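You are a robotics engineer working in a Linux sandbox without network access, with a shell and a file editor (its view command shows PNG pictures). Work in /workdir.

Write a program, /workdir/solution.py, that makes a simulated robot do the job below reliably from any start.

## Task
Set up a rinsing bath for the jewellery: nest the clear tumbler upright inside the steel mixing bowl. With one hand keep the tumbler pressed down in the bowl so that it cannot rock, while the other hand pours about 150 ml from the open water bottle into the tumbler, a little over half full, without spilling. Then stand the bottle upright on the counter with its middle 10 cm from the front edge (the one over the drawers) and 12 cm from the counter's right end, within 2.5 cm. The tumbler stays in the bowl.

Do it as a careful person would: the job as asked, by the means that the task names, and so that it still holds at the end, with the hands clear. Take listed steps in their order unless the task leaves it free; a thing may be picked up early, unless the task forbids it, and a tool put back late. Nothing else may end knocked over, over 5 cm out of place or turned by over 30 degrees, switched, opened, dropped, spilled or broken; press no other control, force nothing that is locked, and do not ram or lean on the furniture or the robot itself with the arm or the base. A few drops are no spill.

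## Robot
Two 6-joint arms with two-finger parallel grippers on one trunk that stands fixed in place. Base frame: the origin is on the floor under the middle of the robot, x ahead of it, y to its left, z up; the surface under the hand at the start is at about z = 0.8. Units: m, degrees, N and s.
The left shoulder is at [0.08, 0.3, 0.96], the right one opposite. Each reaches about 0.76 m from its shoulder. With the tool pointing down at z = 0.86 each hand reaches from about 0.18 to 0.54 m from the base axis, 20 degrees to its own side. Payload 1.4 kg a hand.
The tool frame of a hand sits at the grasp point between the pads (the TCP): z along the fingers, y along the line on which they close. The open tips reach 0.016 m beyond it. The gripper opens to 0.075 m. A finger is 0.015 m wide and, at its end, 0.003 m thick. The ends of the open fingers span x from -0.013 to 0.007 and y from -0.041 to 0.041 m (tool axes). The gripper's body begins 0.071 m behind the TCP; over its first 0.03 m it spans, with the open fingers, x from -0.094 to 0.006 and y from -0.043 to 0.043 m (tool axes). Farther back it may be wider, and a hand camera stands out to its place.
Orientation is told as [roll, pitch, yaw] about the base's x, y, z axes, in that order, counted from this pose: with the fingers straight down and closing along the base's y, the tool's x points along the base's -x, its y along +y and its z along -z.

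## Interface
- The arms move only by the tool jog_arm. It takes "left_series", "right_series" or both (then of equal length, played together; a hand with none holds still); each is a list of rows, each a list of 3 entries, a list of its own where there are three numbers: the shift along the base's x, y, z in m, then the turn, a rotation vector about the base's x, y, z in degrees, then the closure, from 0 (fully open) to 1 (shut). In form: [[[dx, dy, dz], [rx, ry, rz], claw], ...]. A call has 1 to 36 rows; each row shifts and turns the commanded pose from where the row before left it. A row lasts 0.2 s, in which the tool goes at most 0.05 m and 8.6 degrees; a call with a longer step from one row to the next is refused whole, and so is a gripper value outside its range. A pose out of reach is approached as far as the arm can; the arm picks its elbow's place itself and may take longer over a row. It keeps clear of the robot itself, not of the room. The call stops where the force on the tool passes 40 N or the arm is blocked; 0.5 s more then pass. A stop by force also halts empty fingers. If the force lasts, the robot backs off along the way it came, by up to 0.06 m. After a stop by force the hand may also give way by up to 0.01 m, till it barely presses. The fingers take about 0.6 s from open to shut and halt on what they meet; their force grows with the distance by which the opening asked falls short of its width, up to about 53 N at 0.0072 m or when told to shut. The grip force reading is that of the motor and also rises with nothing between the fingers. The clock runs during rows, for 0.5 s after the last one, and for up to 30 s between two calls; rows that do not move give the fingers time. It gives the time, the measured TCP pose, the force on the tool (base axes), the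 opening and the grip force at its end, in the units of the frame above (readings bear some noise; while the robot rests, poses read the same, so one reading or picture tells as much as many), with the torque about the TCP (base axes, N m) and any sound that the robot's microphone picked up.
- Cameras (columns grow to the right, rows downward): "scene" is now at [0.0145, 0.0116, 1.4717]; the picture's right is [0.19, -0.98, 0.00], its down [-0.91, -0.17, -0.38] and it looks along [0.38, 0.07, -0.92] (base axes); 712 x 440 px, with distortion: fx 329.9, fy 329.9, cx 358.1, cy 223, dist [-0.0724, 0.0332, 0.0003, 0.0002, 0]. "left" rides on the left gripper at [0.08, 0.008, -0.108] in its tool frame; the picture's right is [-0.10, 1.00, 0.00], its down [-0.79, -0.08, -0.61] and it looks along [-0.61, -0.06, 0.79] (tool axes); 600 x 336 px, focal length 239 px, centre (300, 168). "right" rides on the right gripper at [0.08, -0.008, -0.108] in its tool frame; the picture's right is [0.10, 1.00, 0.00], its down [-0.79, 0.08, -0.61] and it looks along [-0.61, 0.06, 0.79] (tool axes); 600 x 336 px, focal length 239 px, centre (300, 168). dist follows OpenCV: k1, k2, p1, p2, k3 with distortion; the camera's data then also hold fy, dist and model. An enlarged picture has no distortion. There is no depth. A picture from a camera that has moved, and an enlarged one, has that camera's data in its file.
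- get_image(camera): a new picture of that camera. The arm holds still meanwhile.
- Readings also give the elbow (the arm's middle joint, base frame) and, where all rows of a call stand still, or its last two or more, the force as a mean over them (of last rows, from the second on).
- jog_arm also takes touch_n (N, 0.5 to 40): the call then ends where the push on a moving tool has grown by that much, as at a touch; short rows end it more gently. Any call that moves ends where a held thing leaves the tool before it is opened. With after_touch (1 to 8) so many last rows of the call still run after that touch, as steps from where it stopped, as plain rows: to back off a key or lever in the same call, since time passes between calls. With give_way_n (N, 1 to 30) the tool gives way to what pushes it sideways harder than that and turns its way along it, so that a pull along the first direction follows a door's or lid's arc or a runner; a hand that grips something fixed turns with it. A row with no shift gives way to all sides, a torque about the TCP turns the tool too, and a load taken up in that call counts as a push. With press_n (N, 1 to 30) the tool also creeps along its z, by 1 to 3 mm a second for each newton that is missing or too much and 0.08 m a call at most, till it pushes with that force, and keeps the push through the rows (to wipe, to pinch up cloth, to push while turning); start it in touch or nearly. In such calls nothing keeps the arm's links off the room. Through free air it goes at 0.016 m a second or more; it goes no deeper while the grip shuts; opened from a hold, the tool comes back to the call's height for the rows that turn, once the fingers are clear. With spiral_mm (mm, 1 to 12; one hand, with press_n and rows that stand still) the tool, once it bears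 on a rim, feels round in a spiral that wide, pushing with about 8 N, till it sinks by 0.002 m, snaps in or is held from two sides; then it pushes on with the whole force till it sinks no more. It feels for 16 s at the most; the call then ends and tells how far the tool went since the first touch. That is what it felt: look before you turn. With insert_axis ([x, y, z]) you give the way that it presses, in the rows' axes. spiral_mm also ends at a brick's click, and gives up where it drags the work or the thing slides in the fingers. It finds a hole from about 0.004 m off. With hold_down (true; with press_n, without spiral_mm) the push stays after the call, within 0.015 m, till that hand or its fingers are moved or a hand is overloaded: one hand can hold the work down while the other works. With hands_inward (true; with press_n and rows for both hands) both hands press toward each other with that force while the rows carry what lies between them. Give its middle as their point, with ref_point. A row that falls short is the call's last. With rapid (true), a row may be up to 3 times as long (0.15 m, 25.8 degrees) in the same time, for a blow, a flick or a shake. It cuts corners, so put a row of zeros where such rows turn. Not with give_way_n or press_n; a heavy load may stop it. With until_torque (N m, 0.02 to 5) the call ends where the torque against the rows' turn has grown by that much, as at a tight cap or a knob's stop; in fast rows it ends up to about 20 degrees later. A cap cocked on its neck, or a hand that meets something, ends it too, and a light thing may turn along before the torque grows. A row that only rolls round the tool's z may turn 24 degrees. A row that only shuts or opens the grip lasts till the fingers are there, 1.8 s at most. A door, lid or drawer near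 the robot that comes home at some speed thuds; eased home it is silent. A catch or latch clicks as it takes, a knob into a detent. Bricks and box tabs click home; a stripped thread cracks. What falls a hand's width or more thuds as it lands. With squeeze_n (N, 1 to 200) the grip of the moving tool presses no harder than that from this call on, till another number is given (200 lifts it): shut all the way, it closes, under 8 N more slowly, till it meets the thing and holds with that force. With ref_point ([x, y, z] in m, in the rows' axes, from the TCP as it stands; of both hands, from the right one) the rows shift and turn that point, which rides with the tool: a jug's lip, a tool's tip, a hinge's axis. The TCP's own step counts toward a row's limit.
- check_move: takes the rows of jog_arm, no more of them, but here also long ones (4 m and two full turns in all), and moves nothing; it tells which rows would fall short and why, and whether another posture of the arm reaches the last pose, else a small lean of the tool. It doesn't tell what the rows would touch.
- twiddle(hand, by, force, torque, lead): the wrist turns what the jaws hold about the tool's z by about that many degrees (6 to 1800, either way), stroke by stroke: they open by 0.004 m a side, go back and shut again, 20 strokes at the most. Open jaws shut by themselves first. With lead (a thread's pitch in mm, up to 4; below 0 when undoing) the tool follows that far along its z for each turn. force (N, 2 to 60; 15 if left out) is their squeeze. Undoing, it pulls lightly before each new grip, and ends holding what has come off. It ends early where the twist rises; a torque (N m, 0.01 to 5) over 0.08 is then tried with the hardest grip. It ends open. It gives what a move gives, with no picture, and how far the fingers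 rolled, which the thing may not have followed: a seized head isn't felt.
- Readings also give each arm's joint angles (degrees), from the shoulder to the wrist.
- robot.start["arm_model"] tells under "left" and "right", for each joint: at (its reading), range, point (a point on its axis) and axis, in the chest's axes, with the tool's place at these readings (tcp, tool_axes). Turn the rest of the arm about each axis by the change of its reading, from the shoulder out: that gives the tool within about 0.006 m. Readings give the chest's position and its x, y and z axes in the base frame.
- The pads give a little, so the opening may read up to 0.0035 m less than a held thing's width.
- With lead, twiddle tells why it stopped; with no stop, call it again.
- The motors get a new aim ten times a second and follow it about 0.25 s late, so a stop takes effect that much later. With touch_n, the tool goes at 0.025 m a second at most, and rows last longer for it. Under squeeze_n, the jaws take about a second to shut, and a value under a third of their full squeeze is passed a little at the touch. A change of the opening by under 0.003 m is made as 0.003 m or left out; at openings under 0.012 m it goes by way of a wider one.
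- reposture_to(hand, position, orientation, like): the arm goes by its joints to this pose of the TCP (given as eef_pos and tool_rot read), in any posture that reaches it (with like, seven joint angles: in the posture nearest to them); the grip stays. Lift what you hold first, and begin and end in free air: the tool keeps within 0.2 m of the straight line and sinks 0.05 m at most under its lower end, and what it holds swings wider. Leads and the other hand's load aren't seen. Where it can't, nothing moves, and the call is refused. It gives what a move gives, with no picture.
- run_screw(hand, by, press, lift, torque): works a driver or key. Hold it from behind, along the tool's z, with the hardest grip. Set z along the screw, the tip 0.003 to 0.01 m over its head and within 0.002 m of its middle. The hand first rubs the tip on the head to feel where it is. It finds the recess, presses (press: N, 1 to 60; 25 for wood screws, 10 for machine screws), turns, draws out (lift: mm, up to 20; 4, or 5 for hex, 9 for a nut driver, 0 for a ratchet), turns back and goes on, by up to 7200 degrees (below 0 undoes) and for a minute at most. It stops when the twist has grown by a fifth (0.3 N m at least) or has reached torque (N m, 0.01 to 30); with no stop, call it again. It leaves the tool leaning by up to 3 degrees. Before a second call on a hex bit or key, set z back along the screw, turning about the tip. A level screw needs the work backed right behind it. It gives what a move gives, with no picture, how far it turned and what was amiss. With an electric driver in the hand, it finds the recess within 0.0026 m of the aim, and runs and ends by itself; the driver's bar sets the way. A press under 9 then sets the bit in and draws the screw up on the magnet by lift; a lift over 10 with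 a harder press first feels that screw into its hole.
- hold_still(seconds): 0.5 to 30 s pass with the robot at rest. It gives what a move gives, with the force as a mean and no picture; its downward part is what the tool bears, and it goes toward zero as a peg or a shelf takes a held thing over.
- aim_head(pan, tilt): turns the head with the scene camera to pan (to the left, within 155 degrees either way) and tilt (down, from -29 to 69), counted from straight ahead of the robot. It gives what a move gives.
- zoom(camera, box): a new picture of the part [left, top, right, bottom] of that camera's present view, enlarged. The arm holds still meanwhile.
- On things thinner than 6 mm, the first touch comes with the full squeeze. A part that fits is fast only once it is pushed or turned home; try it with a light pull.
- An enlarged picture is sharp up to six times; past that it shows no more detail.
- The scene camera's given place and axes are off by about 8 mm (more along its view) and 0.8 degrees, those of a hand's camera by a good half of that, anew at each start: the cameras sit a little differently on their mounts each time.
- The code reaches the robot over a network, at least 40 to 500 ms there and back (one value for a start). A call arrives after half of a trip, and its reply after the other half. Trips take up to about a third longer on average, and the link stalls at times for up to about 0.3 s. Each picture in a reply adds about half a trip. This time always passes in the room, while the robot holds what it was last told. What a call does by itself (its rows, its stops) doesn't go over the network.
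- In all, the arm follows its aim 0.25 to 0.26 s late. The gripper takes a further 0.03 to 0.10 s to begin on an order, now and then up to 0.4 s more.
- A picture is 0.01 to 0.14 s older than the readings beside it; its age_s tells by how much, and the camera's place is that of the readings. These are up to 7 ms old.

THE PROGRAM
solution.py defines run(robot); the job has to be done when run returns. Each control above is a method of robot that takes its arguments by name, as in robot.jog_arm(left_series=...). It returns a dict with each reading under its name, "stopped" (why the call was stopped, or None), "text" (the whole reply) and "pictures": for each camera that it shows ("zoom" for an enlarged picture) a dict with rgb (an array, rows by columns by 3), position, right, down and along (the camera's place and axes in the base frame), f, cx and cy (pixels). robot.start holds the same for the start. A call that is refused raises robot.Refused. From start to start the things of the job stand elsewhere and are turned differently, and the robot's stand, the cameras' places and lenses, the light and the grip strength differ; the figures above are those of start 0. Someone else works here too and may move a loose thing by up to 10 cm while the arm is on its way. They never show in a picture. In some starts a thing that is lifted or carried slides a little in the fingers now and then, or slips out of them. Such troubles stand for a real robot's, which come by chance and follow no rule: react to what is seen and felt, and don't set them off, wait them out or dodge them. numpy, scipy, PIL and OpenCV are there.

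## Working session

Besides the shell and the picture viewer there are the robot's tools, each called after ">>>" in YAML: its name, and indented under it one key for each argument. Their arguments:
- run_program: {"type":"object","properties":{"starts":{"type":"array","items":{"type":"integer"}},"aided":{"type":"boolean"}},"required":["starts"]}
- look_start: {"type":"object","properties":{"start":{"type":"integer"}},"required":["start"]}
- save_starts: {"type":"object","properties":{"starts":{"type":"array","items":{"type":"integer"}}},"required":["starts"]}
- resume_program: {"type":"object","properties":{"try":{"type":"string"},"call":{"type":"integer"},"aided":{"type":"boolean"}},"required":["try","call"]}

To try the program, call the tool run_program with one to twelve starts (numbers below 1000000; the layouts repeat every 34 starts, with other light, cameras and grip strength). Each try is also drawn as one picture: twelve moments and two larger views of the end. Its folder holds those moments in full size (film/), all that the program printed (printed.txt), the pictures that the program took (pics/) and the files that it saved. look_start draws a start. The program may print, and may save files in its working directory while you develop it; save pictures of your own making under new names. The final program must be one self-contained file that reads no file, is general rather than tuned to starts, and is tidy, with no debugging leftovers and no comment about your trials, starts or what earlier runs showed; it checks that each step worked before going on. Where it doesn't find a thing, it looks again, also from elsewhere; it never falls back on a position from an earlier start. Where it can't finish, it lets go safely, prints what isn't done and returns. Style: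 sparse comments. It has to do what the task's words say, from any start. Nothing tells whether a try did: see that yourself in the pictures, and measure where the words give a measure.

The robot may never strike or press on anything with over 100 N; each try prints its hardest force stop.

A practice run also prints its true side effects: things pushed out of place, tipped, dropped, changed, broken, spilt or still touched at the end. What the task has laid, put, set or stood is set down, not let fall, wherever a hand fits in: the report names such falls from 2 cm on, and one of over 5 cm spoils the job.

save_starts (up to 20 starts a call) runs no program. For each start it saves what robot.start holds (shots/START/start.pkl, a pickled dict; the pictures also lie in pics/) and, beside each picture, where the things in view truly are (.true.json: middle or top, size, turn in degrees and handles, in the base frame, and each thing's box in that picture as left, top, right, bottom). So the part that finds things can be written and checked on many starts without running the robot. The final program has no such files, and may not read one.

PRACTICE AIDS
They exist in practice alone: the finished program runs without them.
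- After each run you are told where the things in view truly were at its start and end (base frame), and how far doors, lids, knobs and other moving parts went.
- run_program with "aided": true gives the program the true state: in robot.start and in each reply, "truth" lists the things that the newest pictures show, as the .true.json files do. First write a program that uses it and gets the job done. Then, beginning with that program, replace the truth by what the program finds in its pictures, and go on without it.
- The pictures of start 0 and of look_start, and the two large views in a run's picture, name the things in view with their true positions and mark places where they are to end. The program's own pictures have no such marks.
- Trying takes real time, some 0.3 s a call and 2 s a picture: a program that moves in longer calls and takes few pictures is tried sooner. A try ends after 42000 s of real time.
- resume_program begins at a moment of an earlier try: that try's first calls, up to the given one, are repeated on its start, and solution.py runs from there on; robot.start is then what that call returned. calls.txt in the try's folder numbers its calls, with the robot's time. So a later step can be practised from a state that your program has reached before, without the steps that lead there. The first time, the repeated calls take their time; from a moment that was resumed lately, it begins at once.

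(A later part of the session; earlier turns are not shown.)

>>> run_program:
  starts: [3065,3072,3075,3078,3081,3083,3085,3087,3090,3091]

```text
start 3065: the program ran to its end; ended at 520 s after 223 calls; force stops 0; side effects: none; picture: runs/027_start3065/film.png
truly, at the start (base frame, m): tumbler middle [0.53, 0.209, 0.846], turned 118.0 degrees; wash bowl top [0.446, 0.013, 0.804], turned -50.0 degrees; water bottle middle [0.485, -0.154, 0.906], turned -93.0 degrees; counter packing end top [0.49, 0.02, 0.8], turned -90.0 degrees; ring box lid middle [0.669, -0.312, 0.84], turned to -0.0 degrees (shut 0.0, open 100.0); ring box middle [0.67, -0.312, 0.818], turned -90.0 degrees; counter scale tare button middle [0.649, 0.19, 0.819], slid to -0.0 (shut 0.0, open 0.002); wash bowl middle [0.446, 0.013, 0.835], turned -50.0 degrees; receipt pad middle [0.665, 0.43, 0.802], turned -90.0 degrees; long gift box lid middle [0.672, -0.145, 0.879], turned to -0.0 degrees (shut 0.0, open 100.0); top right drawer middle [0.541, 0.481, 0.667], slid to 0.0 (shut 0.0, open 0.36); long gift box middle [0.672, -0.145, 0.837], turned -90.0 degrees; clear key middle [0.647, 0.107, 0.815], slid to -0.0 (shut 0.0, open 0.002); 0 key middle [0.647, 0.076, 0.815], slid to -0.0 (shut 0.0, open 0.002); 1 key middle [0.677, 0.107, 0.815], slid to -0.0 (shut 0.0, open 0.002); counter scale middle [0.735, 0.245, 0.809], turned -90.0 degrees
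truly, at the end (base frame, m): tumbler middle [0.442, 0.013, 0.85], turned 83.0 degrees; water bottle middle [0.452, -0.232, 0.906], turned -76.0 degrees; wash bowl middle [0.446, 0.013, 0.835], turned -50.0 degrees; lid middle [0.56, -0.2, 0.806], turned -90.0 degrees; counter scale tare button middle [0.649, 0.19, 0.819], slid to -0.0 (shut 0.0, open 0.002); clear key middle [0.647, 0.107, 0.815], slid to -0.0 (shut 0.0, open 0.002)
truly, parts that move: ring box lid turns from 0 (shut) to 100 (open) degrees: -0 at the start, -0 to -0 on the way, -0 at the end; counter scale tare button slides from 0 (shut) to 2 (open) mm: -0 at the start, -0 to -0 on the way, -0 at the end; long gift box lid turns from 0 (shut) to 100 (open) degrees: -0 at the start, -0 to -0 on the way, -0 at the end; top right drawer slides from 0 (shut) to 360 (open) mm: 0 at the start, 0 to 0 on the way, 0 at the end; clear key slides from 0 (shut) to 2 (open) mm: -0 at the start, -0 to -0 on the way, -0 at the end; 0 key slides from 0 (shut) to 2 (open) mm: -0 at the start, -0 to -0 on the way, -0 at the end; 1 key slides from 0 (shut) to 2 (open) mm: -0 at the start, -0 to -0 on the way, -0 at the end; plus key slides from 0 (shut) to 2 (open) mm: -0 at the start, -0 to -0 on the way, -0 at the end
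Done. The tumbler holds about 156 ml.

start 3072: the program ran to its end; ended at 497 s after 232 calls; force stops 0; side effects: none; picture: runs/027_start3072/film.png
truly, at the start (base frame, m): tumbler middle [0.492, 0.326, 0.846], turned 127.0 degrees; wash bowl top [0.516, 0.03, 0.804], turned -158.0 degrees; water bottle middle [0.45, -0.231, 0.906], turned 37.0 degrees; counter packing end top [0.54, 0.02, 0.8], turned -90.0 degrees; lid middle [0.61, -0.2, 0.806], turned -90.0 degrees; wash bowl middle [0.516, 0.03, 0.835], turned -158.0 degrees; top right drawer middle [0.591, 0.481, 0.667], slid to 0.0 (shut 0.0, open 0.36); ring box lid middle [0.719, -0.312, 0.84], turned to -0.0 degrees (shut 0.0, open 100.0); ring box middle [0.72, -0.312, 0.818], turned -90.0 degrees; long gift box lid middle [0.722, -0.145, 0.879], turned to -0.0 degrees (shut 0.0, open 100.0); long gift box middle [0.722, -0.145, 0.837], turned -90.0 degrees; ink pad middle [0.719, 0.555, 0.806], turned -90.0 degrees
truly, at the end (base frame, m): tumbler middle [0.513, 0.027, 0.85], turned 89.0 degrees; water bottle middle [0.5, -0.231, 0.906], turned 12.0 degrees; wash bowl middle [0.516, 0.03, 0.835], turned -158.0 degrees; lid middle [0.61, -0.2, 0.806], turned -90.0 degrees
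truly, parts that move: top right drawer slides from 0 (shut) to 360 (open) mm: 0 at the start, 0 to 0 on the way, 0 at the end; ring box lid turns from 0 (shut) to 100 (open) degrees: -0 at the start, -0 to -0 on the way, -0 at the end; long gift box lid turns from 0 (shut) to 100 (open) degrees: -0 at the start, -0 to -0 on the way, -0 at the end; counter scale tare button slides from 0 (shut) to 2 (open) mm: -0 at the start, -0 to -0 on the way, -0 at the end; clear key slides from 0 (shut) to 2 (open) mm: -0 at the start, -0 to -0 on the way, -0 at the end; 0 key slides from 0 (shut) to 2 (open) mm: -0 at the start, -0 to -0 on the way, -0 at the end; equals key slides from 0 (shut) to 2 (open) mm: -0 at the start, -0 to -0 on the way, -0 at the end; 1 key slides from 0 (shut) to 2 (open) mm: -0 at the start, -0 to -0 on the way, -0 at the end
Done. The tumbler holds about 159 ml.

start 3075: the program ran to its end; ended at 1201 s after 559 calls; force stops 0; side effects: none; picture: runs/027_start3075/film.png
truly, at the start (base frame, m): tumbler middle [0.473, 0.353, 0.846], turned -96.0 degrees; wash bowl top [0.564, 0.117, 0.804], turned -88.0 degrees; water bottle middle [0.441, -0.09, 0.906], turned 112.0 degrees; counter packing end top [0.54, 0.02, 0.8], turned -90.0 degrees; lid middle [0.61, -0.2, 0.806], turned -90.0 degrees; ring box lid middle [0.719, -0.312, 0.84], turned to -0.0 degrees (shut 0.0, open 100.0); ring box middle [0.72, -0.312, 0.818], turned -90.0 degrees; long gift box lid middle [0.722, -0.145, 0.879], turned to -0.0 degrees (shut 0.0, open 100.0); long gift box middle [0.722, -0.145, 0.837], turned -90.0 degrees; top right drawer middle [0.591, 0.481, 0.667], slid to 0.0 (shut 0.0, open 0.36); plus key middle [0.697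, 0.014, 0.815], slid to -0.0 (shut 0.0, open 0.002); empty tape core middle [0.835, -0.295, 0.823], turned -90.0 degrees
truly, at the end (base frame, m): tumbler middle [0.563, 0.119, 0.85], turned -146.0 degrees; water bottle middle [0.501, -0.231, 0.906], turned 83.0 degrees; counter packing end top [0.54, 0.02, 0.8], turned -90.0 degrees; wash bowl middle [0.564, 0.117, 0.835], turned -88.0 degrees; lid middle [0.61, -0.2, 0.806], turned -90.0 degrees
truly, parts that move: ring box lid turns from 0 (shut) to 100 (open) degrees: -0 at the start, -0 to -0 on the way, -0 at the end; long gift box lid turns from 0 (shut) to 100 (open) degrees: -0 at the start, -0 to -0 on the way, -0 at the end; top right drawer slides from 0 (shut) to 360 (open) mm: 0 at the start, 0 to 0 on the way, 0 at the end; plus key slides from 0 (shut) to 2 (open) mm: -0 at the start, -0 to -0 on the way, -0 at the end; counter scale tare button slides from 0 (shut) to 2 (open) mm: -0 at the start, -0 to -0 on the way, -0 at the end; clear key slides from 0 (shut) to 2 (open) mm: -0 at the start, -0 to -0 on the way, -0 at the end; 0 key slides from 0 (shut) to 2 (open) mm: -0 at the start, -0 to -0 on the way, -0 at the end; equals key slides from 0 (shut) to 2 (open) mm: -0 at the start, -0 to -0 on the way, -0 at the end
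the bowl is not to be seen standing on the counter; trying again
the left hand was stopped: stopped in row 4 (left hand): the held thing left the tool; the commanded pose is now the measured one; trying again
the left hand was stopped: stopped in row 4 (left hand): the held thing left the tool; the commanded pose is now the measured one; trying again
the bottle did not come up; trying again
the bottle's mouth could not be lined up with the tumbler; trying again
the bottle did not come up; trying again
the tumbler is not where it was seen; trying again
Done. The tumbler holds about 158 ml.

start 3078: the program ran to its end; ended at 742 s after 322 calls; force stops 0; side effects: none; picture: runs/027_start3078/film.png
truly, at the start (base frame, m): tumbler middle [0.55, 0.162, 0.846], turned 32.0 degrees; wash bowl top [0.602, -0.089, 0.804], turned -174.0 degrees; water bottle middle [0.52, -0.299, 0.906], turned -47.0 degrees; counter packing end top [0.59, -0.08, 0.8], turned -90.0 degrees; top right drawer middle [0.641, 0.381, 0.667], slid to 0.0 (shut 0.0, open 0.36); lid middle [0.66, -0.3, 0.806], turned -90.0 degrees; wash bowl middle [0.602, -0.089, 0.835], turned -174.0 degrees; receipt pad middle [0.765, 0.33, 0.802], turned -90.0 degrees; ink pad middle [0.769, 0.455, 0.806], turned -90.0 degrees; counter scale tare button middle [0.749, 0.09, 0.819], slid to -0.0 (shut 0.0, open 0.002)
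truly, at the end (base frame, m): tumbler middle [0.598, -0.087, 0.85], turned 5.0 degrees; wash bowl top [0.601, -0.089, 0.804], turned -175.0 degrees; water bottle middle [0.544, -0.33, 0.906], turned -47.0 degrees; counter packing end top [0.59, -0.08, 0.8], turned -90.0 degrees
truly, parts that move: top right drawer slides from 0 (shut) to 360 (open) mm: 0 at the start, 0 to 0 on the way, 0 at the end; counter scale tare button slides from 0 (shut) to 2 (open) mm: -0 at the start, -0 to -0 on the way, -0 at the end; clear key slides from 0 (shut) to 2 (open) mm: -0 at the start, -0 to -0 on the way, -0 at the end; 0 key slides from 0 (shut) to 2 (open) mm: -0 at the start, -0 to -0 on the way, -0 at the end; 1 key slides from 0 (shut) to 2 (open) mm: -0 at the start, -0 to -0 on the way, -0 at the end; long gift box lid turns from 0 (shut) to 100 (open) degrees: -0 at the start, -0 to -0 on the way, -0 at the end; plus key slides from 0 (shut) to 2 (open) mm: -0 at the start, -0 to -0 on the way, -0 at the end; equals key slides from 0 (shut) to 2 (open) mm: -0 at the start, -0 to -0 on the way, -0 at the end
Done. The tumbler holds about 151 ml.

start 3081: the program ran to its end; ended at 565 s after 255 calls; force stops 0; side effects: none; picture: runs/027_start3081/film.png
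truly, at the start (base frame, m): tumbler middle [0.491, 0.106, 0.846], turned 92.0 degrees; wash bowl top [0.515, -0.082, 0.804], turned -82.0 degrees; water bottle middle [0.468, -0.236, 0.906], turned 148.0 degrees; counter packing end top [0.54, -0.08, 0.8], turned -90.0 degrees; top right drawer middle [0.591, 0.381, 0.667], slid to 0.0 (shut 0.0, open 0.36); wash bowl middle [0.515, -0.082, 0.835], turned -82.0 degrees; lid middle [0.61, -0.3, 0.806], turned -90.0 degrees; receipt pad middle [0.715, 0.33, 0.802], turned -90.0 degrees; ink pad middle [0.719, 0.455, 0.806], turned -90.0 degrees; counter scale tare button middle [0.699, 0.09, 0.819], slid to -0.0 (shut 0.0, open 0.002); rubber stamp middle [0.8, 0.335, 0.839], turned -90.0 degrees; long gift box lid middle [0.722, -0.245, 0.879], turned to -0.0 degrees (shut 0.0, open 100.0); long gift box middle [0.722, -0.245, 0.837], turned -90.0 degrees; counter scale middle [0.785, 0.145, 0.809], turned -90.0 degrees; clear key middle [0.697, 0.007, 0.815], slid to -0.0 (shut 0.0, open 0.002); ring box lid middle [0.719, -0.412, 0.84], turned to -0.0 degrees (shut 0.0, open 100.0)
truly, at the end (base frame, m): tumbler middle [0.516, -0.082, 0.85], turned 77.0 degrees; water bottle middle [0.503, -0.333, 0.906], turned 105.0 degrees; wash bowl middle [0.515, -0.082, 0.835], turned -82.0 degrees; lid middle [0.61, -0.3, 0.806], turned -90.0 degrees
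truly, parts that move: top right drawer slides from 0 (shut) to 360 (open) mm: 0 at the start, 0 to 0 on the way, 0 at the end; counter scale tare button slides from 0 (shut) to 2 (open) mm: -0 at the start, -0 to -0 on the way, -0 at the end; long gift box lid turns from 0 (shut) to 100 (open) degrees: -0 at the start, -0 to -0 on the way, -0 at the end; clear key slides from 0 (shut) to 2 (open) mm: -0 at the start, -0 to -0 on the way, -0 at the end; ring box lid turns from 0 (shut) to 100 (open) degrees: -0 at the start, -0 to -0 on the way, -0 at the end; plus key slides from 0 (shut) to 2 (open) mm: -0 at the start, -0 to -0 on the way, -0 at the end; 0 key slides from 0 (shut) to 2 (open) mm: -0 at the start, -0 to -0 on the way, -0 at the end; 1 key slides from 0 (shut) to 2 (open) mm: -0 at the start, -0 to -0 on the way, -0 at the end
the bottle has slid too far in the fingers; trying again
Done. The tumbler holds about 150 ml.

start 3083: the program ran to its end; ended at 460 s after 219 calls; force stops 0; side effects: none; picture: runs/027_start3083/film.png
truly, at the start (base frame, m): tumbler middle [0.398, 0.156, 0.846], turned -83.0 degrees; wash bowl top [0.438, -0.071, 0.804], turned -1.0 degrees; water bottle middle [0.441, -0.275, 0.906], turned 75.0 degrees; counter packing end top [0.49, -0.08, 0.8], turned -90.0 degrees; lid middle [0.56, -0.3, 0.806], turned -90.0 degrees; wash bowl middle [0.438, -0.071, 0.835], turned -1.0 degrees; top right drawer middle [0.541, 0.381, 0.667], slid to 0.0 (shut 0.0, open 0.36); receipt pad middle [0.665, 0.33, 0.802], turned -90.0 degrees; ink pad middle [0.669, 0.455, 0.806], turned -90.0 degrees; counter scale tare button middle [0.649, 0.09, 0.819], slid to -0.0 (shut 0.0, open 0.002); rubber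 stamp middle [0.75, 0.335, 0.839], turned -90.0 degrees; long gift box lid middle [0.672, -0.245, 0.879], turned to -0.0 degrees (shut 0.0, open 100.0); long gift box middle [0.672, -0.245, 0.837], turned -90.0 degrees; counter scale middle [0.735, 0.145, 0.809], turned -90.0 degrees; ring box lid middle [0.669, -0.412, 0.84], turned to -0.0 degrees (shut 0.0, open 100.0); ink pad lid middle [0.741, 0.455, 0.804], turned to 178.0 degrees (shut 0.0, open 178.0)
truly, at the end (base frame, m): tumbler middle [0.44, -0.07, 0.85], turned -79.0 degrees; wash bowl top [0.438, -0.071, 0.804], turned -1.0 degrees; water bottle middle [0.452, -0.33, 0.906], turned 64.0 degrees; counter packing end top [0.49, -0.08, 0.8], turned -90.0 degrees; wash bowl middle [0.438, -0.071, 0.835], turned -1.0 degrees; lid middle [0.56, -0.3, 0.806], turned -90.0 degrees; counter scale tare button middle [0.649, 0.09, 0.819], slid to -0.0 (shut 0.0, open 0.002)
truly, parts that move: top right drawer slides from 0 (shut) to 360 (open) mm: 0 at the start, 0 to 0 on the way, 0 at the end; counter scale tare button slides from 0 (shut) to 2 (open) mm: -0 at the start, -0 to -0 on the way, -0 at the end; long gift box lid turns from 0 (shut) to 100 (open) degrees: -0 at the start, -0 to -0 on the way, -0 at the end; ring box lid turns from 0 (shut) to 100 (open) degrees: -0 at the start, -0 to -0 on the way, -0 at the end; ink pad lid turns from 0 (shut) to 178 (open) degrees: 178 at the start, 178 to 178 on the way, 178 at the end; plus key slides from 0 (shut) to 2 (open) mm: -0 at the start, -0 to -0 on the way, -0 at the end; equals key slides from 0 (shut) to 2 (open) mm: -0 at the start, -0 to -0 on the way, -0 at the end; clear key slides from 0 (shut) to 2 (open) mm: -0 at the start, -0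 to -0 on the way, -0 at the end
the tumbler is not where it was seen; trying again
Done. The tumbler holds about 173 ml.

start 3085: the program ran to its end; ended at 561 s after 232 calls; force stops 0; side effects: none; picture: runs/027_start3085/film.png
truly, at the start (base frame, m): tumbler middle [0.587, 0.323, 0.846], turned -34.0 degrees; wash bowl top [0.486, 0.122, 0.804], turned 48.0 degrees; water bottle middle [0.48, -0.26, 0.906], turned -140.0 degrees; counter packing end top [0.54, 0.02, 0.8], turned -90.0 degrees; lid middle [0.61, -0.2, 0.806], turned -90.0 degrees; top right drawer middle [0.591, 0.481, 0.667], slid to 0.0 (shut 0.0, open 0.36); ring box lid middle [0.719, -0.312, 0.84], turned to -0.0 degrees (shut 0.0, open 100.0); ring box middle [0.72, -0.312, 0.818], turned -90.0 degrees; long gift box lid middle [0.722, -0.145, 0.879], turned to -0.0 degrees (shut 0.0, open 100.0); ink pad middle [0.719, 0.555, 0.806], turned -90.0 degrees
truly, at the end (base frame, m): tumbler middle [0.487, 0.118, 0.85], turned -60.0 degrees; wash bowl top [0.486, 0.122, 0.804], turned 48.0 degrees; water bottle middle [0.497, -0.231, 0.906], turned -134.0 degrees; counter packing end top [0.54, 0.02, 0.8], turned -90.0 degrees; wash bowl middle [0.486, 0.122, 0.835], turned 48.0 degrees; lid middle [0.61, -0.2, 0.806], turned -90.0 degrees
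truly, parts that move: top right drawer slides from 0 (shut) to 360 (open) mm: 0 at the start, 0 to 0 on the way, 0 at the end; ring box lid turns from 0 (shut) to 100 (open) degrees: -0 at the start, -0 to -0 on the way, -0 at the end; long gift box lid turns from 0 (shut) to 100 (open) degrees: -0 at the start, -0 to -0 on the way, -0 at the end; counter scale tare button slides from 0 (shut) to 2 (open) mm: -0 at the start, -0 to -0 on the way, -0 at the end; clear key slides from 0 (shut) to 2 (open) mm: -0 at the start, -0 to -0 on the way, -0 at the end; 0 key slides from 0 (shut) to 2 (open) mm: -0 at the start, -0 to -0 on the way, -0 at the end; equals key slides from 0 (shut) to 2 (open) mm: -0 at the start, -0 to -0 on the way, -0 at the end; 1 key slides from 0 (shut) to 2 (open) mm: -0 at the start, -0 to -0 on the way, -0 at the end
Done. The tumbler holds about 152 ml.

start 3087: the program ran to its end; ended at 495 s after 232 calls; force stops 0; side effects: none; picture: runs/027_start3087/film.png
truly, at the start (base frame, m): tumbler middle [0.404, 0.202, 0.846], turned -37.0 degrees; wash bowl top [0.437, 0.024, 0.804], turned 5.0 degrees; water bottle middle [0.555, -0.168, 0.906], turned 142.0 degrees; counter packing end top [0.49, -0.03, 0.8], turned -90.0 degrees; lid middle [0.56, -0.25, 0.806], turned -90.0 degrees; ring box lid middle [0.669, -0.362, 0.84], turned to -0.0 degrees (shut 0.0, open 100.0); wash bowl middle [0.437, 0.024, 0.835], turned 5.0 degrees; ring box middle [0.67, -0.362, 0.818], turned -90.0 degrees; receipt pad middle [0.665, 0.38, 0.802], turned -90.0 degrees; top right drawer middle [0.541, 0.431, 0.667], slid to 0.0 (shut 0.0, open 0.36); long gift box lid middle [0.672, -0.195, 0.879], turned to -0.0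 degrees (shut 0.0, open 100.0); long gift box middle [0.672, -0.195, 0.837], turned -90.0 degrees; counter scale tare button middle [0.649, 0.14, 0.819], slid to -0.0 (shut 0.0, open 0.002); ink pad middle [0.669, 0.505, 0.806], turned -90.0 degrees; clear key middle [0.647, 0.056, 0.815], slid to -0.0 (shut 0.0, open 0.002); counter scale middle [0.735, 0.195, 0.809], turned -90.0 degrees
truly, at the end (base frame, m): tumbler middle [0.437, 0.02, 0.85], turned -32.0 degrees; wash bowl top [0.437, 0.024, 0.804], turned 5.0 degrees; water bottle middle [0.455, -0.28, 0.906], turned 151.0 degrees; counter packing end top [0.49, -0.03, 0.8], turned -90.0 degrees; wash bowl middle [0.437, 0.024, 0.835], turned 5.0 degrees; lid middle [0.56, -0.25, 0.806], turned -90.0 degrees; counter scale tare button middle [0.649, 0.14, 0.819], slid to -0.0 (shut 0.0, open 0.002)
truly, parts that move: ring box lid turns from 0 (shut) to 100 (open) degrees: -0 at the start, -0 to -0 on the way, -0 at the end; top right drawer slides from 0 (shut) to 360 (open) mm: 0 at the start, 0 to 0 on the way, 0 at the end; long gift box lid turns from 0 (shut) to 100 (open) degrees: -0 at the start, -0 to -0 on the way, -0 at the end; counter scale tare button slides from 0 (shut) to 2 (open) mm: -0 at the start, -0 to -0 on the way, -0 at the end; clear key slides from 0 (shut) to 2 (open) mm: -0 at the start, -0 to -0 on the way, -0 at the end; plus key slides from 0 (shut) to 2 (open) mm: -0 at the start, -0 to -0 on the way, -0 at the end; minus key slides from 0 (shut) to 2 (open) mm: -0 at the start, -0 to -0 on the way, -0 at the end; equals key slides from 0 (shut) to 2 (open) mm: -0 at the start, -0 to -0 on the way, -0 at the end
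Done. The tumbler holds about 146 ml.

start 3090: the program ran to its end; ended at 510 s after 241 calls; force stops 0; side effects: none; picture: runs/027_start3090/film.png
truly, at the start (base frame, m): tumbler middle [0.535, 0.217, 0.846], turned -116.0 degrees; wash bowl top [0.483, 0.029, 0.804], turned 140.0 degrees; water bottle middle [0.389, -0.273, 0.906], turned 78.0 degrees; counter packing end top [0.49, -0.08, 0.8], turned -90.0 degrees; lid middle [0.56, -0.3, 0.806], turned -90.0 degrees; long gift box lid middle [0.672, -0.245, 0.879], turned to -0.0 degrees (shut 0.0, open 100.0); long gift box middle [0.672, -0.245, 0.837], turned -90.0 degrees; ring box middle [0.67, -0.412, 0.818], turned -90.0 degrees; plus key middle [0.647, -0.087, 0.815], slid to -0.0 (shut 0.0, open 0.002); top right drawer middle [0.541, 0.381, 0.667], slid to 0.0 (shut 0.0, open 0.36); receipt pad middle [0.665, 0.33, 0.802], turned -90.0 degrees; minus key middle [0.677, -0.087, 0.815], slid to -0.0 (shut 0.0, open 0.002); wash bowl middle [0.483, 0.029, 0.835], turned 140.0 degrees; equals key middle [0.647, -0.056, 0.815], slid to -0.0 (shut 0.0, open 0.002); times key middle [0.707, -0.087, 0.815], slid to -0.0 (shut 0.0, open 0.002); empty tape core middle [0.785, -0.395, 0.823], turned -90.0 degrees
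truly, at the end (base frame, m): tumbler middle [0.481, 0.032, 0.85], turned -140.0 degrees; water bottle middle [0.449, -0.329, 0.906], turned 61.0 degrees; counter packing end top [0.49, -0.08, 0.8], turned -90.0 degrees; wash bowl middle [0.483, 0.029, 0.835], turned 140.0 degrees; lid middle [0.56, -0.3, 0.806], turned -90.0 degrees; counter scale tare button middle [0.649, 0.09, 0.819], slid to -0.0 (shut 0.0, open 0.002)
truly, parts that move: long gift box lid turns from 0 (shut) to 100 (open) degrees: -0 at the start, -0 to -0 on the way, -0 at the end; plus key slides from 0 (shut) to 2 (open) mm: -0 at the start, -0 to -0 on the way, -0 at the end; top right drawer slides from 0 (shut) to 360 (open) mm: 0 at the start, 0 to 0 on the way, 0 at the end; minus key slides from 0 (shut) to 2 (open) mm: -0 at the start, -0 to -0 on the way, -0 at the end; equals key slides from 0 (shut) to 2 (open) mm: -0 at the start, -0 to -0 on the way, -0 at the end; times key slides from 0 (shut) to 2 (open) mm: -0 at the start, -0 to -0 on the way, -0 at the end; 3 key slides from 0 (shut) to 2 (open) mm: -0 at the start, -0 to -0 on the way, -0 at the end; 0 key slides from 0 (shut) to 2 (open) mm: -0 at the start, -0 to -0 on the way, -0 at the end
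Done. The tumbler holds about 152 ml.

start 3091: the program ran to its end; ended at 643 s after 309 calls; force stops 0; side effects: none; picture: runs/027_start3091/film.png
truly, at the start (base frame, m): tumbler middle [0.554, 0.156, 0.846], turned 167.0 degrees; wash bowl top [0.472, -0.103, 0.804], turned 168.0 degrees; water bottle middle [0.439, -0.275, 0.906], turned -47.0 degrees; counter packing end top [0.54, -0.03, 0.8], turned -90.0 degrees; wash bowl middle [0.472, -0.103, 0.835], turned 168.0 degrees; lid middle [0.61, -0.25, 0.806], turned -90.0 degrees; top right drawer middle [0.591, 0.431, 0.667], slid to 0.0 (shut 0.0, open 0.36); receipt pad middle [0.715, 0.38, 0.802], turned -90.0 degrees; counter scale tare button middle [0.699, 0.14, 0.819], slid to -0.0 (shut 0.0, open 0.002); clear key middle [0.697, 0.057, 0.815], slid to -0.0 (shut 0.0, open 0.002); ink pad middle [0.719, 0.505, 0.806], turned -90.0 degrees; counter scale middle [0.785, 0.195, 0.809], turned -90.0 degrees; 0 key middle [0.697, 0.026, 0.815], slid to -0.0 (shut 0.0, open 0.002); 1 key middle [0.727, 0.057, 0.815], slid to -0.0 (shut 0.0, open 0.002); rubber stamp middle [0.8, 0.385, 0.839], turned -90.0 degrees; ring box lid middle [0.719, -0.362, 0.84], turned to -0.0 degrees (shut 0.0, open 100.0)
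truly, at the end (base frame, m): tumbler middle [0.472, -0.102, 0.85], turned 129.0 degrees; wash bowl top [0.472, -0.103, 0.804], turned 168.0 degrees; water bottle middle [0.498, -0.278, 0.906], turned -70.0 degrees; counter packing end top [0.54, -0.03, 0.8], turned -90.0 degrees; wash bowl middle [0.472, -0.103, 0.835], turned 168.0 degrees; lid middle [0.61, -0.25, 0.806], turned -90.0 degrees
truly, parts that move: top right drawer slides from 0 (shut) to 360 (open) mm: 0 at the start, 0 to 0 on the way, 0 at the end; counter scale tare button slides from 0 (shut) to 2 (open) mm: -0 at the start, -0 to -0 on the way, -0 at the end; clear key slides from 0 (shut) to 2 (open) mm: -0 at the start, -0 to -0 on the way, -0 at the end; 0 key slides from 0 (shut) to 2 (open) mm: -0 at the start, -0 to -0 on the way, -0 at the end; 1 key slides from 0 (shut) to 2 (open) mm: -0 at the start, -0 to -0 on the way, -0 at the end; ring box lid turns from 0 (shut) to 100 (open) degrees: -0 at the start, -0 to -0 on the way, -0 at the end; long gift box lid turns from 0 (shut) to 100 (open) degrees: -0 at the start, -0 to -0 on the way, -0 at the end; equals key slides from 0 (shut) to 2 (open) mm: -0 at the start, -0 to -0 on the way, -0 at the end
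Done. The tumbler holds about 164 ml.
```

```bash
cd /workdir; cmp solution.py runs/027_start3091/solution.py && echo "solution.py = file that was run"; python - <<'E'
import numpy as np
D={3065:((.49,.02),(.452,-.232)),3072:((.54,.02),(.5,-.231)),3075:((.54,.02),(.501,-.231)),3078:((.59,-.08),(.544,-.33)),
3081:((.54,-.08),(.503,-.333)),3083:((.49,-.08),(.452,-.33)),3085:((.54,.02),(.497,-.231)),3087:((.49,-.03),(.455,-.28)),
3090:((.49,-.08),(.449,-.329)),3091:((.54,-.03),(.498,-.278))}
for s,(c,b) in D.items(): print(s,'bottle off goal %.1f mm'%(1000*np.linalg.norm(np.array(b)-c-np.array([-.04,-.25]))))
E
python dev/finlev.py $(cd runs; ls -d 027_*)
python - <<'E'
import glob,cv2,numpy as np
ims=[]
for d in sorted(glob.glob('/workdir/runs/027_*')):
    fs=sorted(glob.glob(d+'/pics/*zoom*.png'),key=lambda f:int(f.split('/')[-1].split('_')[0]))
    im=cv2.imread(fs[-1]); h,w=im.shape[:2]; im=im[:,w//2-h//2:w//2+h//2]; im=cv2.resize(im,(280,280))
    cv2.putText(im,d[-4:],(5,22),0,.7,(0,0,255),2); ims.append(im)
cv2.imwrite('/workdir/view/end027.png',np.vstack([np.hstack(ims[i:i+5]) for i in (0,5)]))
E
```

```text
solution.py = file that was run
3065 bottle off goal 2.8 mm
3072 bottle off goal 1.0 mm
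3075 bottle off goal 1.4 mm
3078 bottle off goal 6.0 mm
3081 bottle off goal 4.2 mm
3083 bottle off goal 2.0 mm
3085 bottle off goal 3.2 mm
3087 bottle off goal 5.0 mm
3090 bottle off goal 1.4 mm
3091 bottle off goal 2.8 mm
027_start3065 ['R153', 'R154', 'R152', 'L156']
027_start3072 ['R157', 'R160', 'R159', 'L159']
027_start3075 ['R131', 'R130', 'R130', 'R131', 'R131', 'R130', 'R132', 'R131', 'R129', 'R149', 'R148', 'R147', 'L150']
027_start3078 ['R135', 'R135', 'R136', 'R150', 'R150', 'R152', 'L152']
027_start3081 ['R152', 'R154', 'R152', 'L152']
027_start3083 ['R167', 'R169', 'R170', 'L173']
027_start3085 ['R152', 'R150', 'R152', 'L149']
027_start3087 ['R145', 'R144', 'R146', 'L146']
027_start3090 ['R148', 'R150', 'R150', 'L153']
027_start3091 ['R129', 'R131', 'R130', 'R163', 'R163', 'R164', 'L164']
```

View /workdir/view/end027.png

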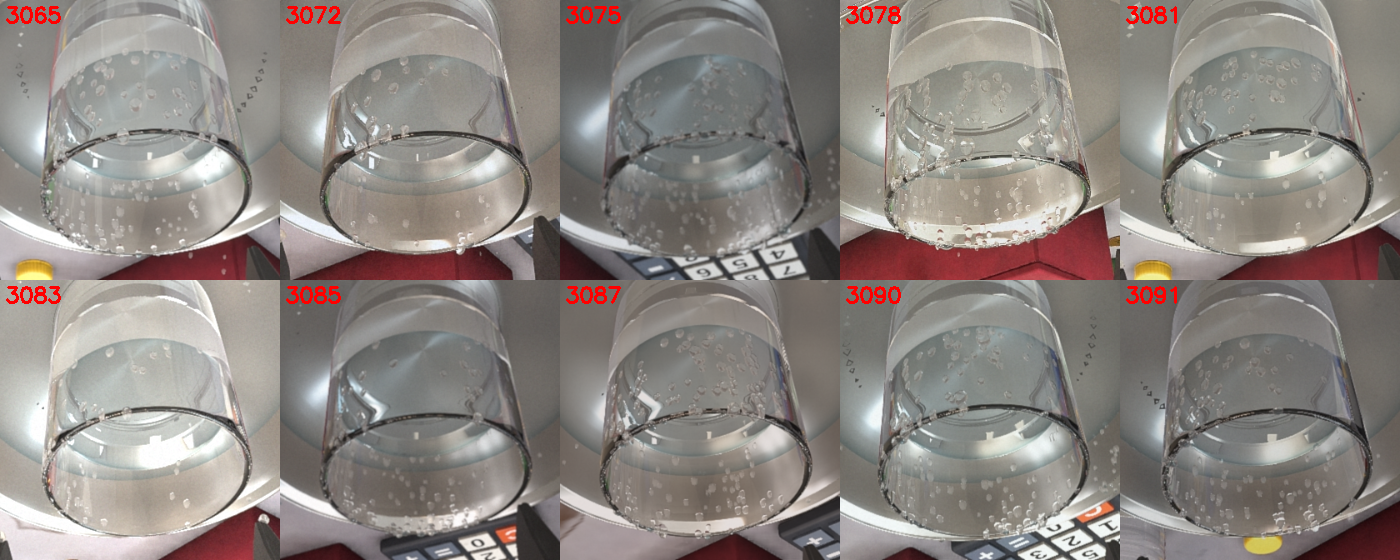

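View /workdir/runs/027_start3075/film.png

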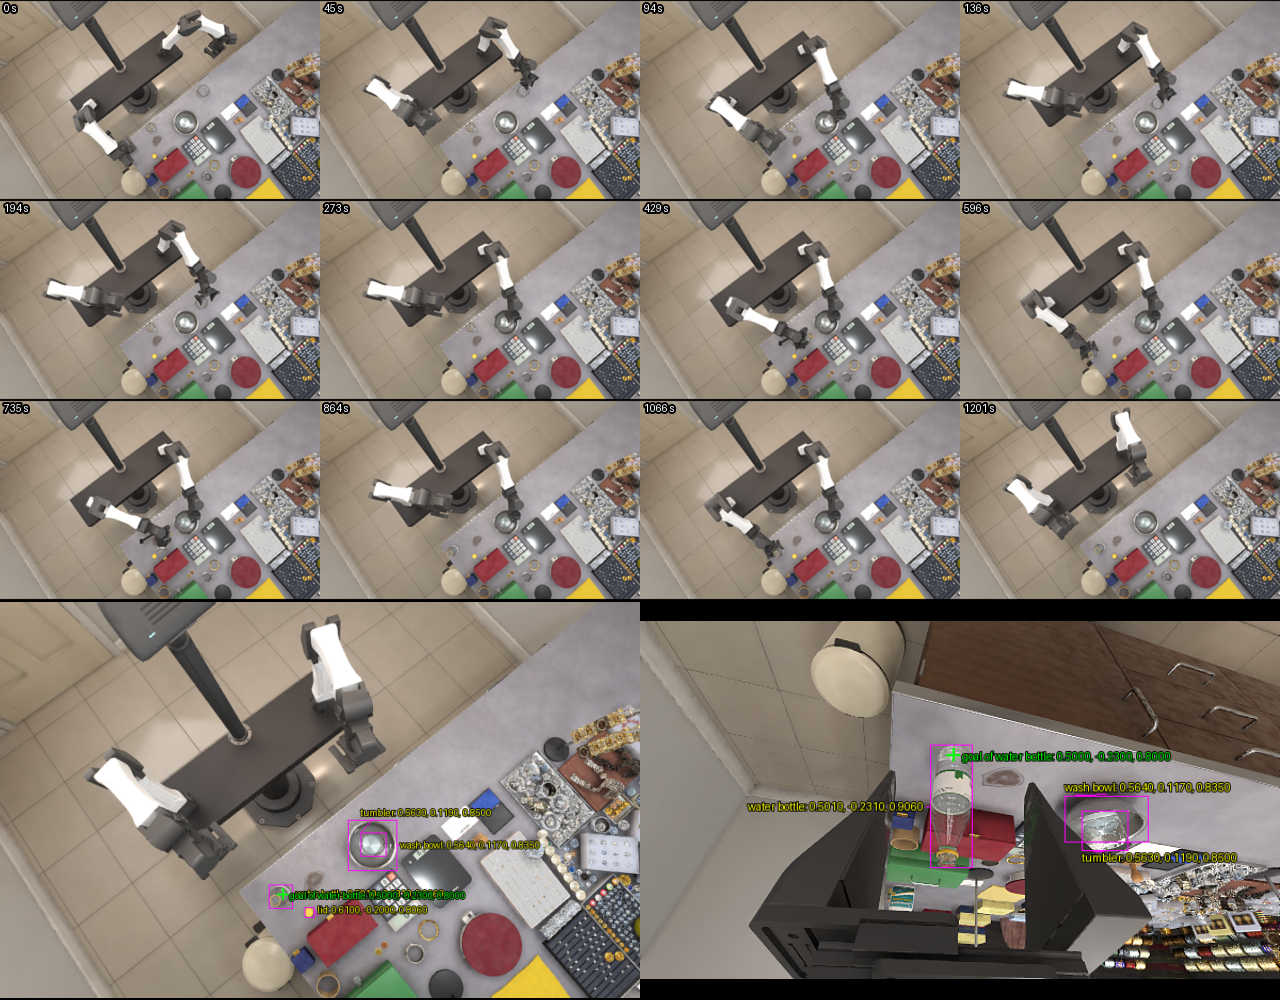

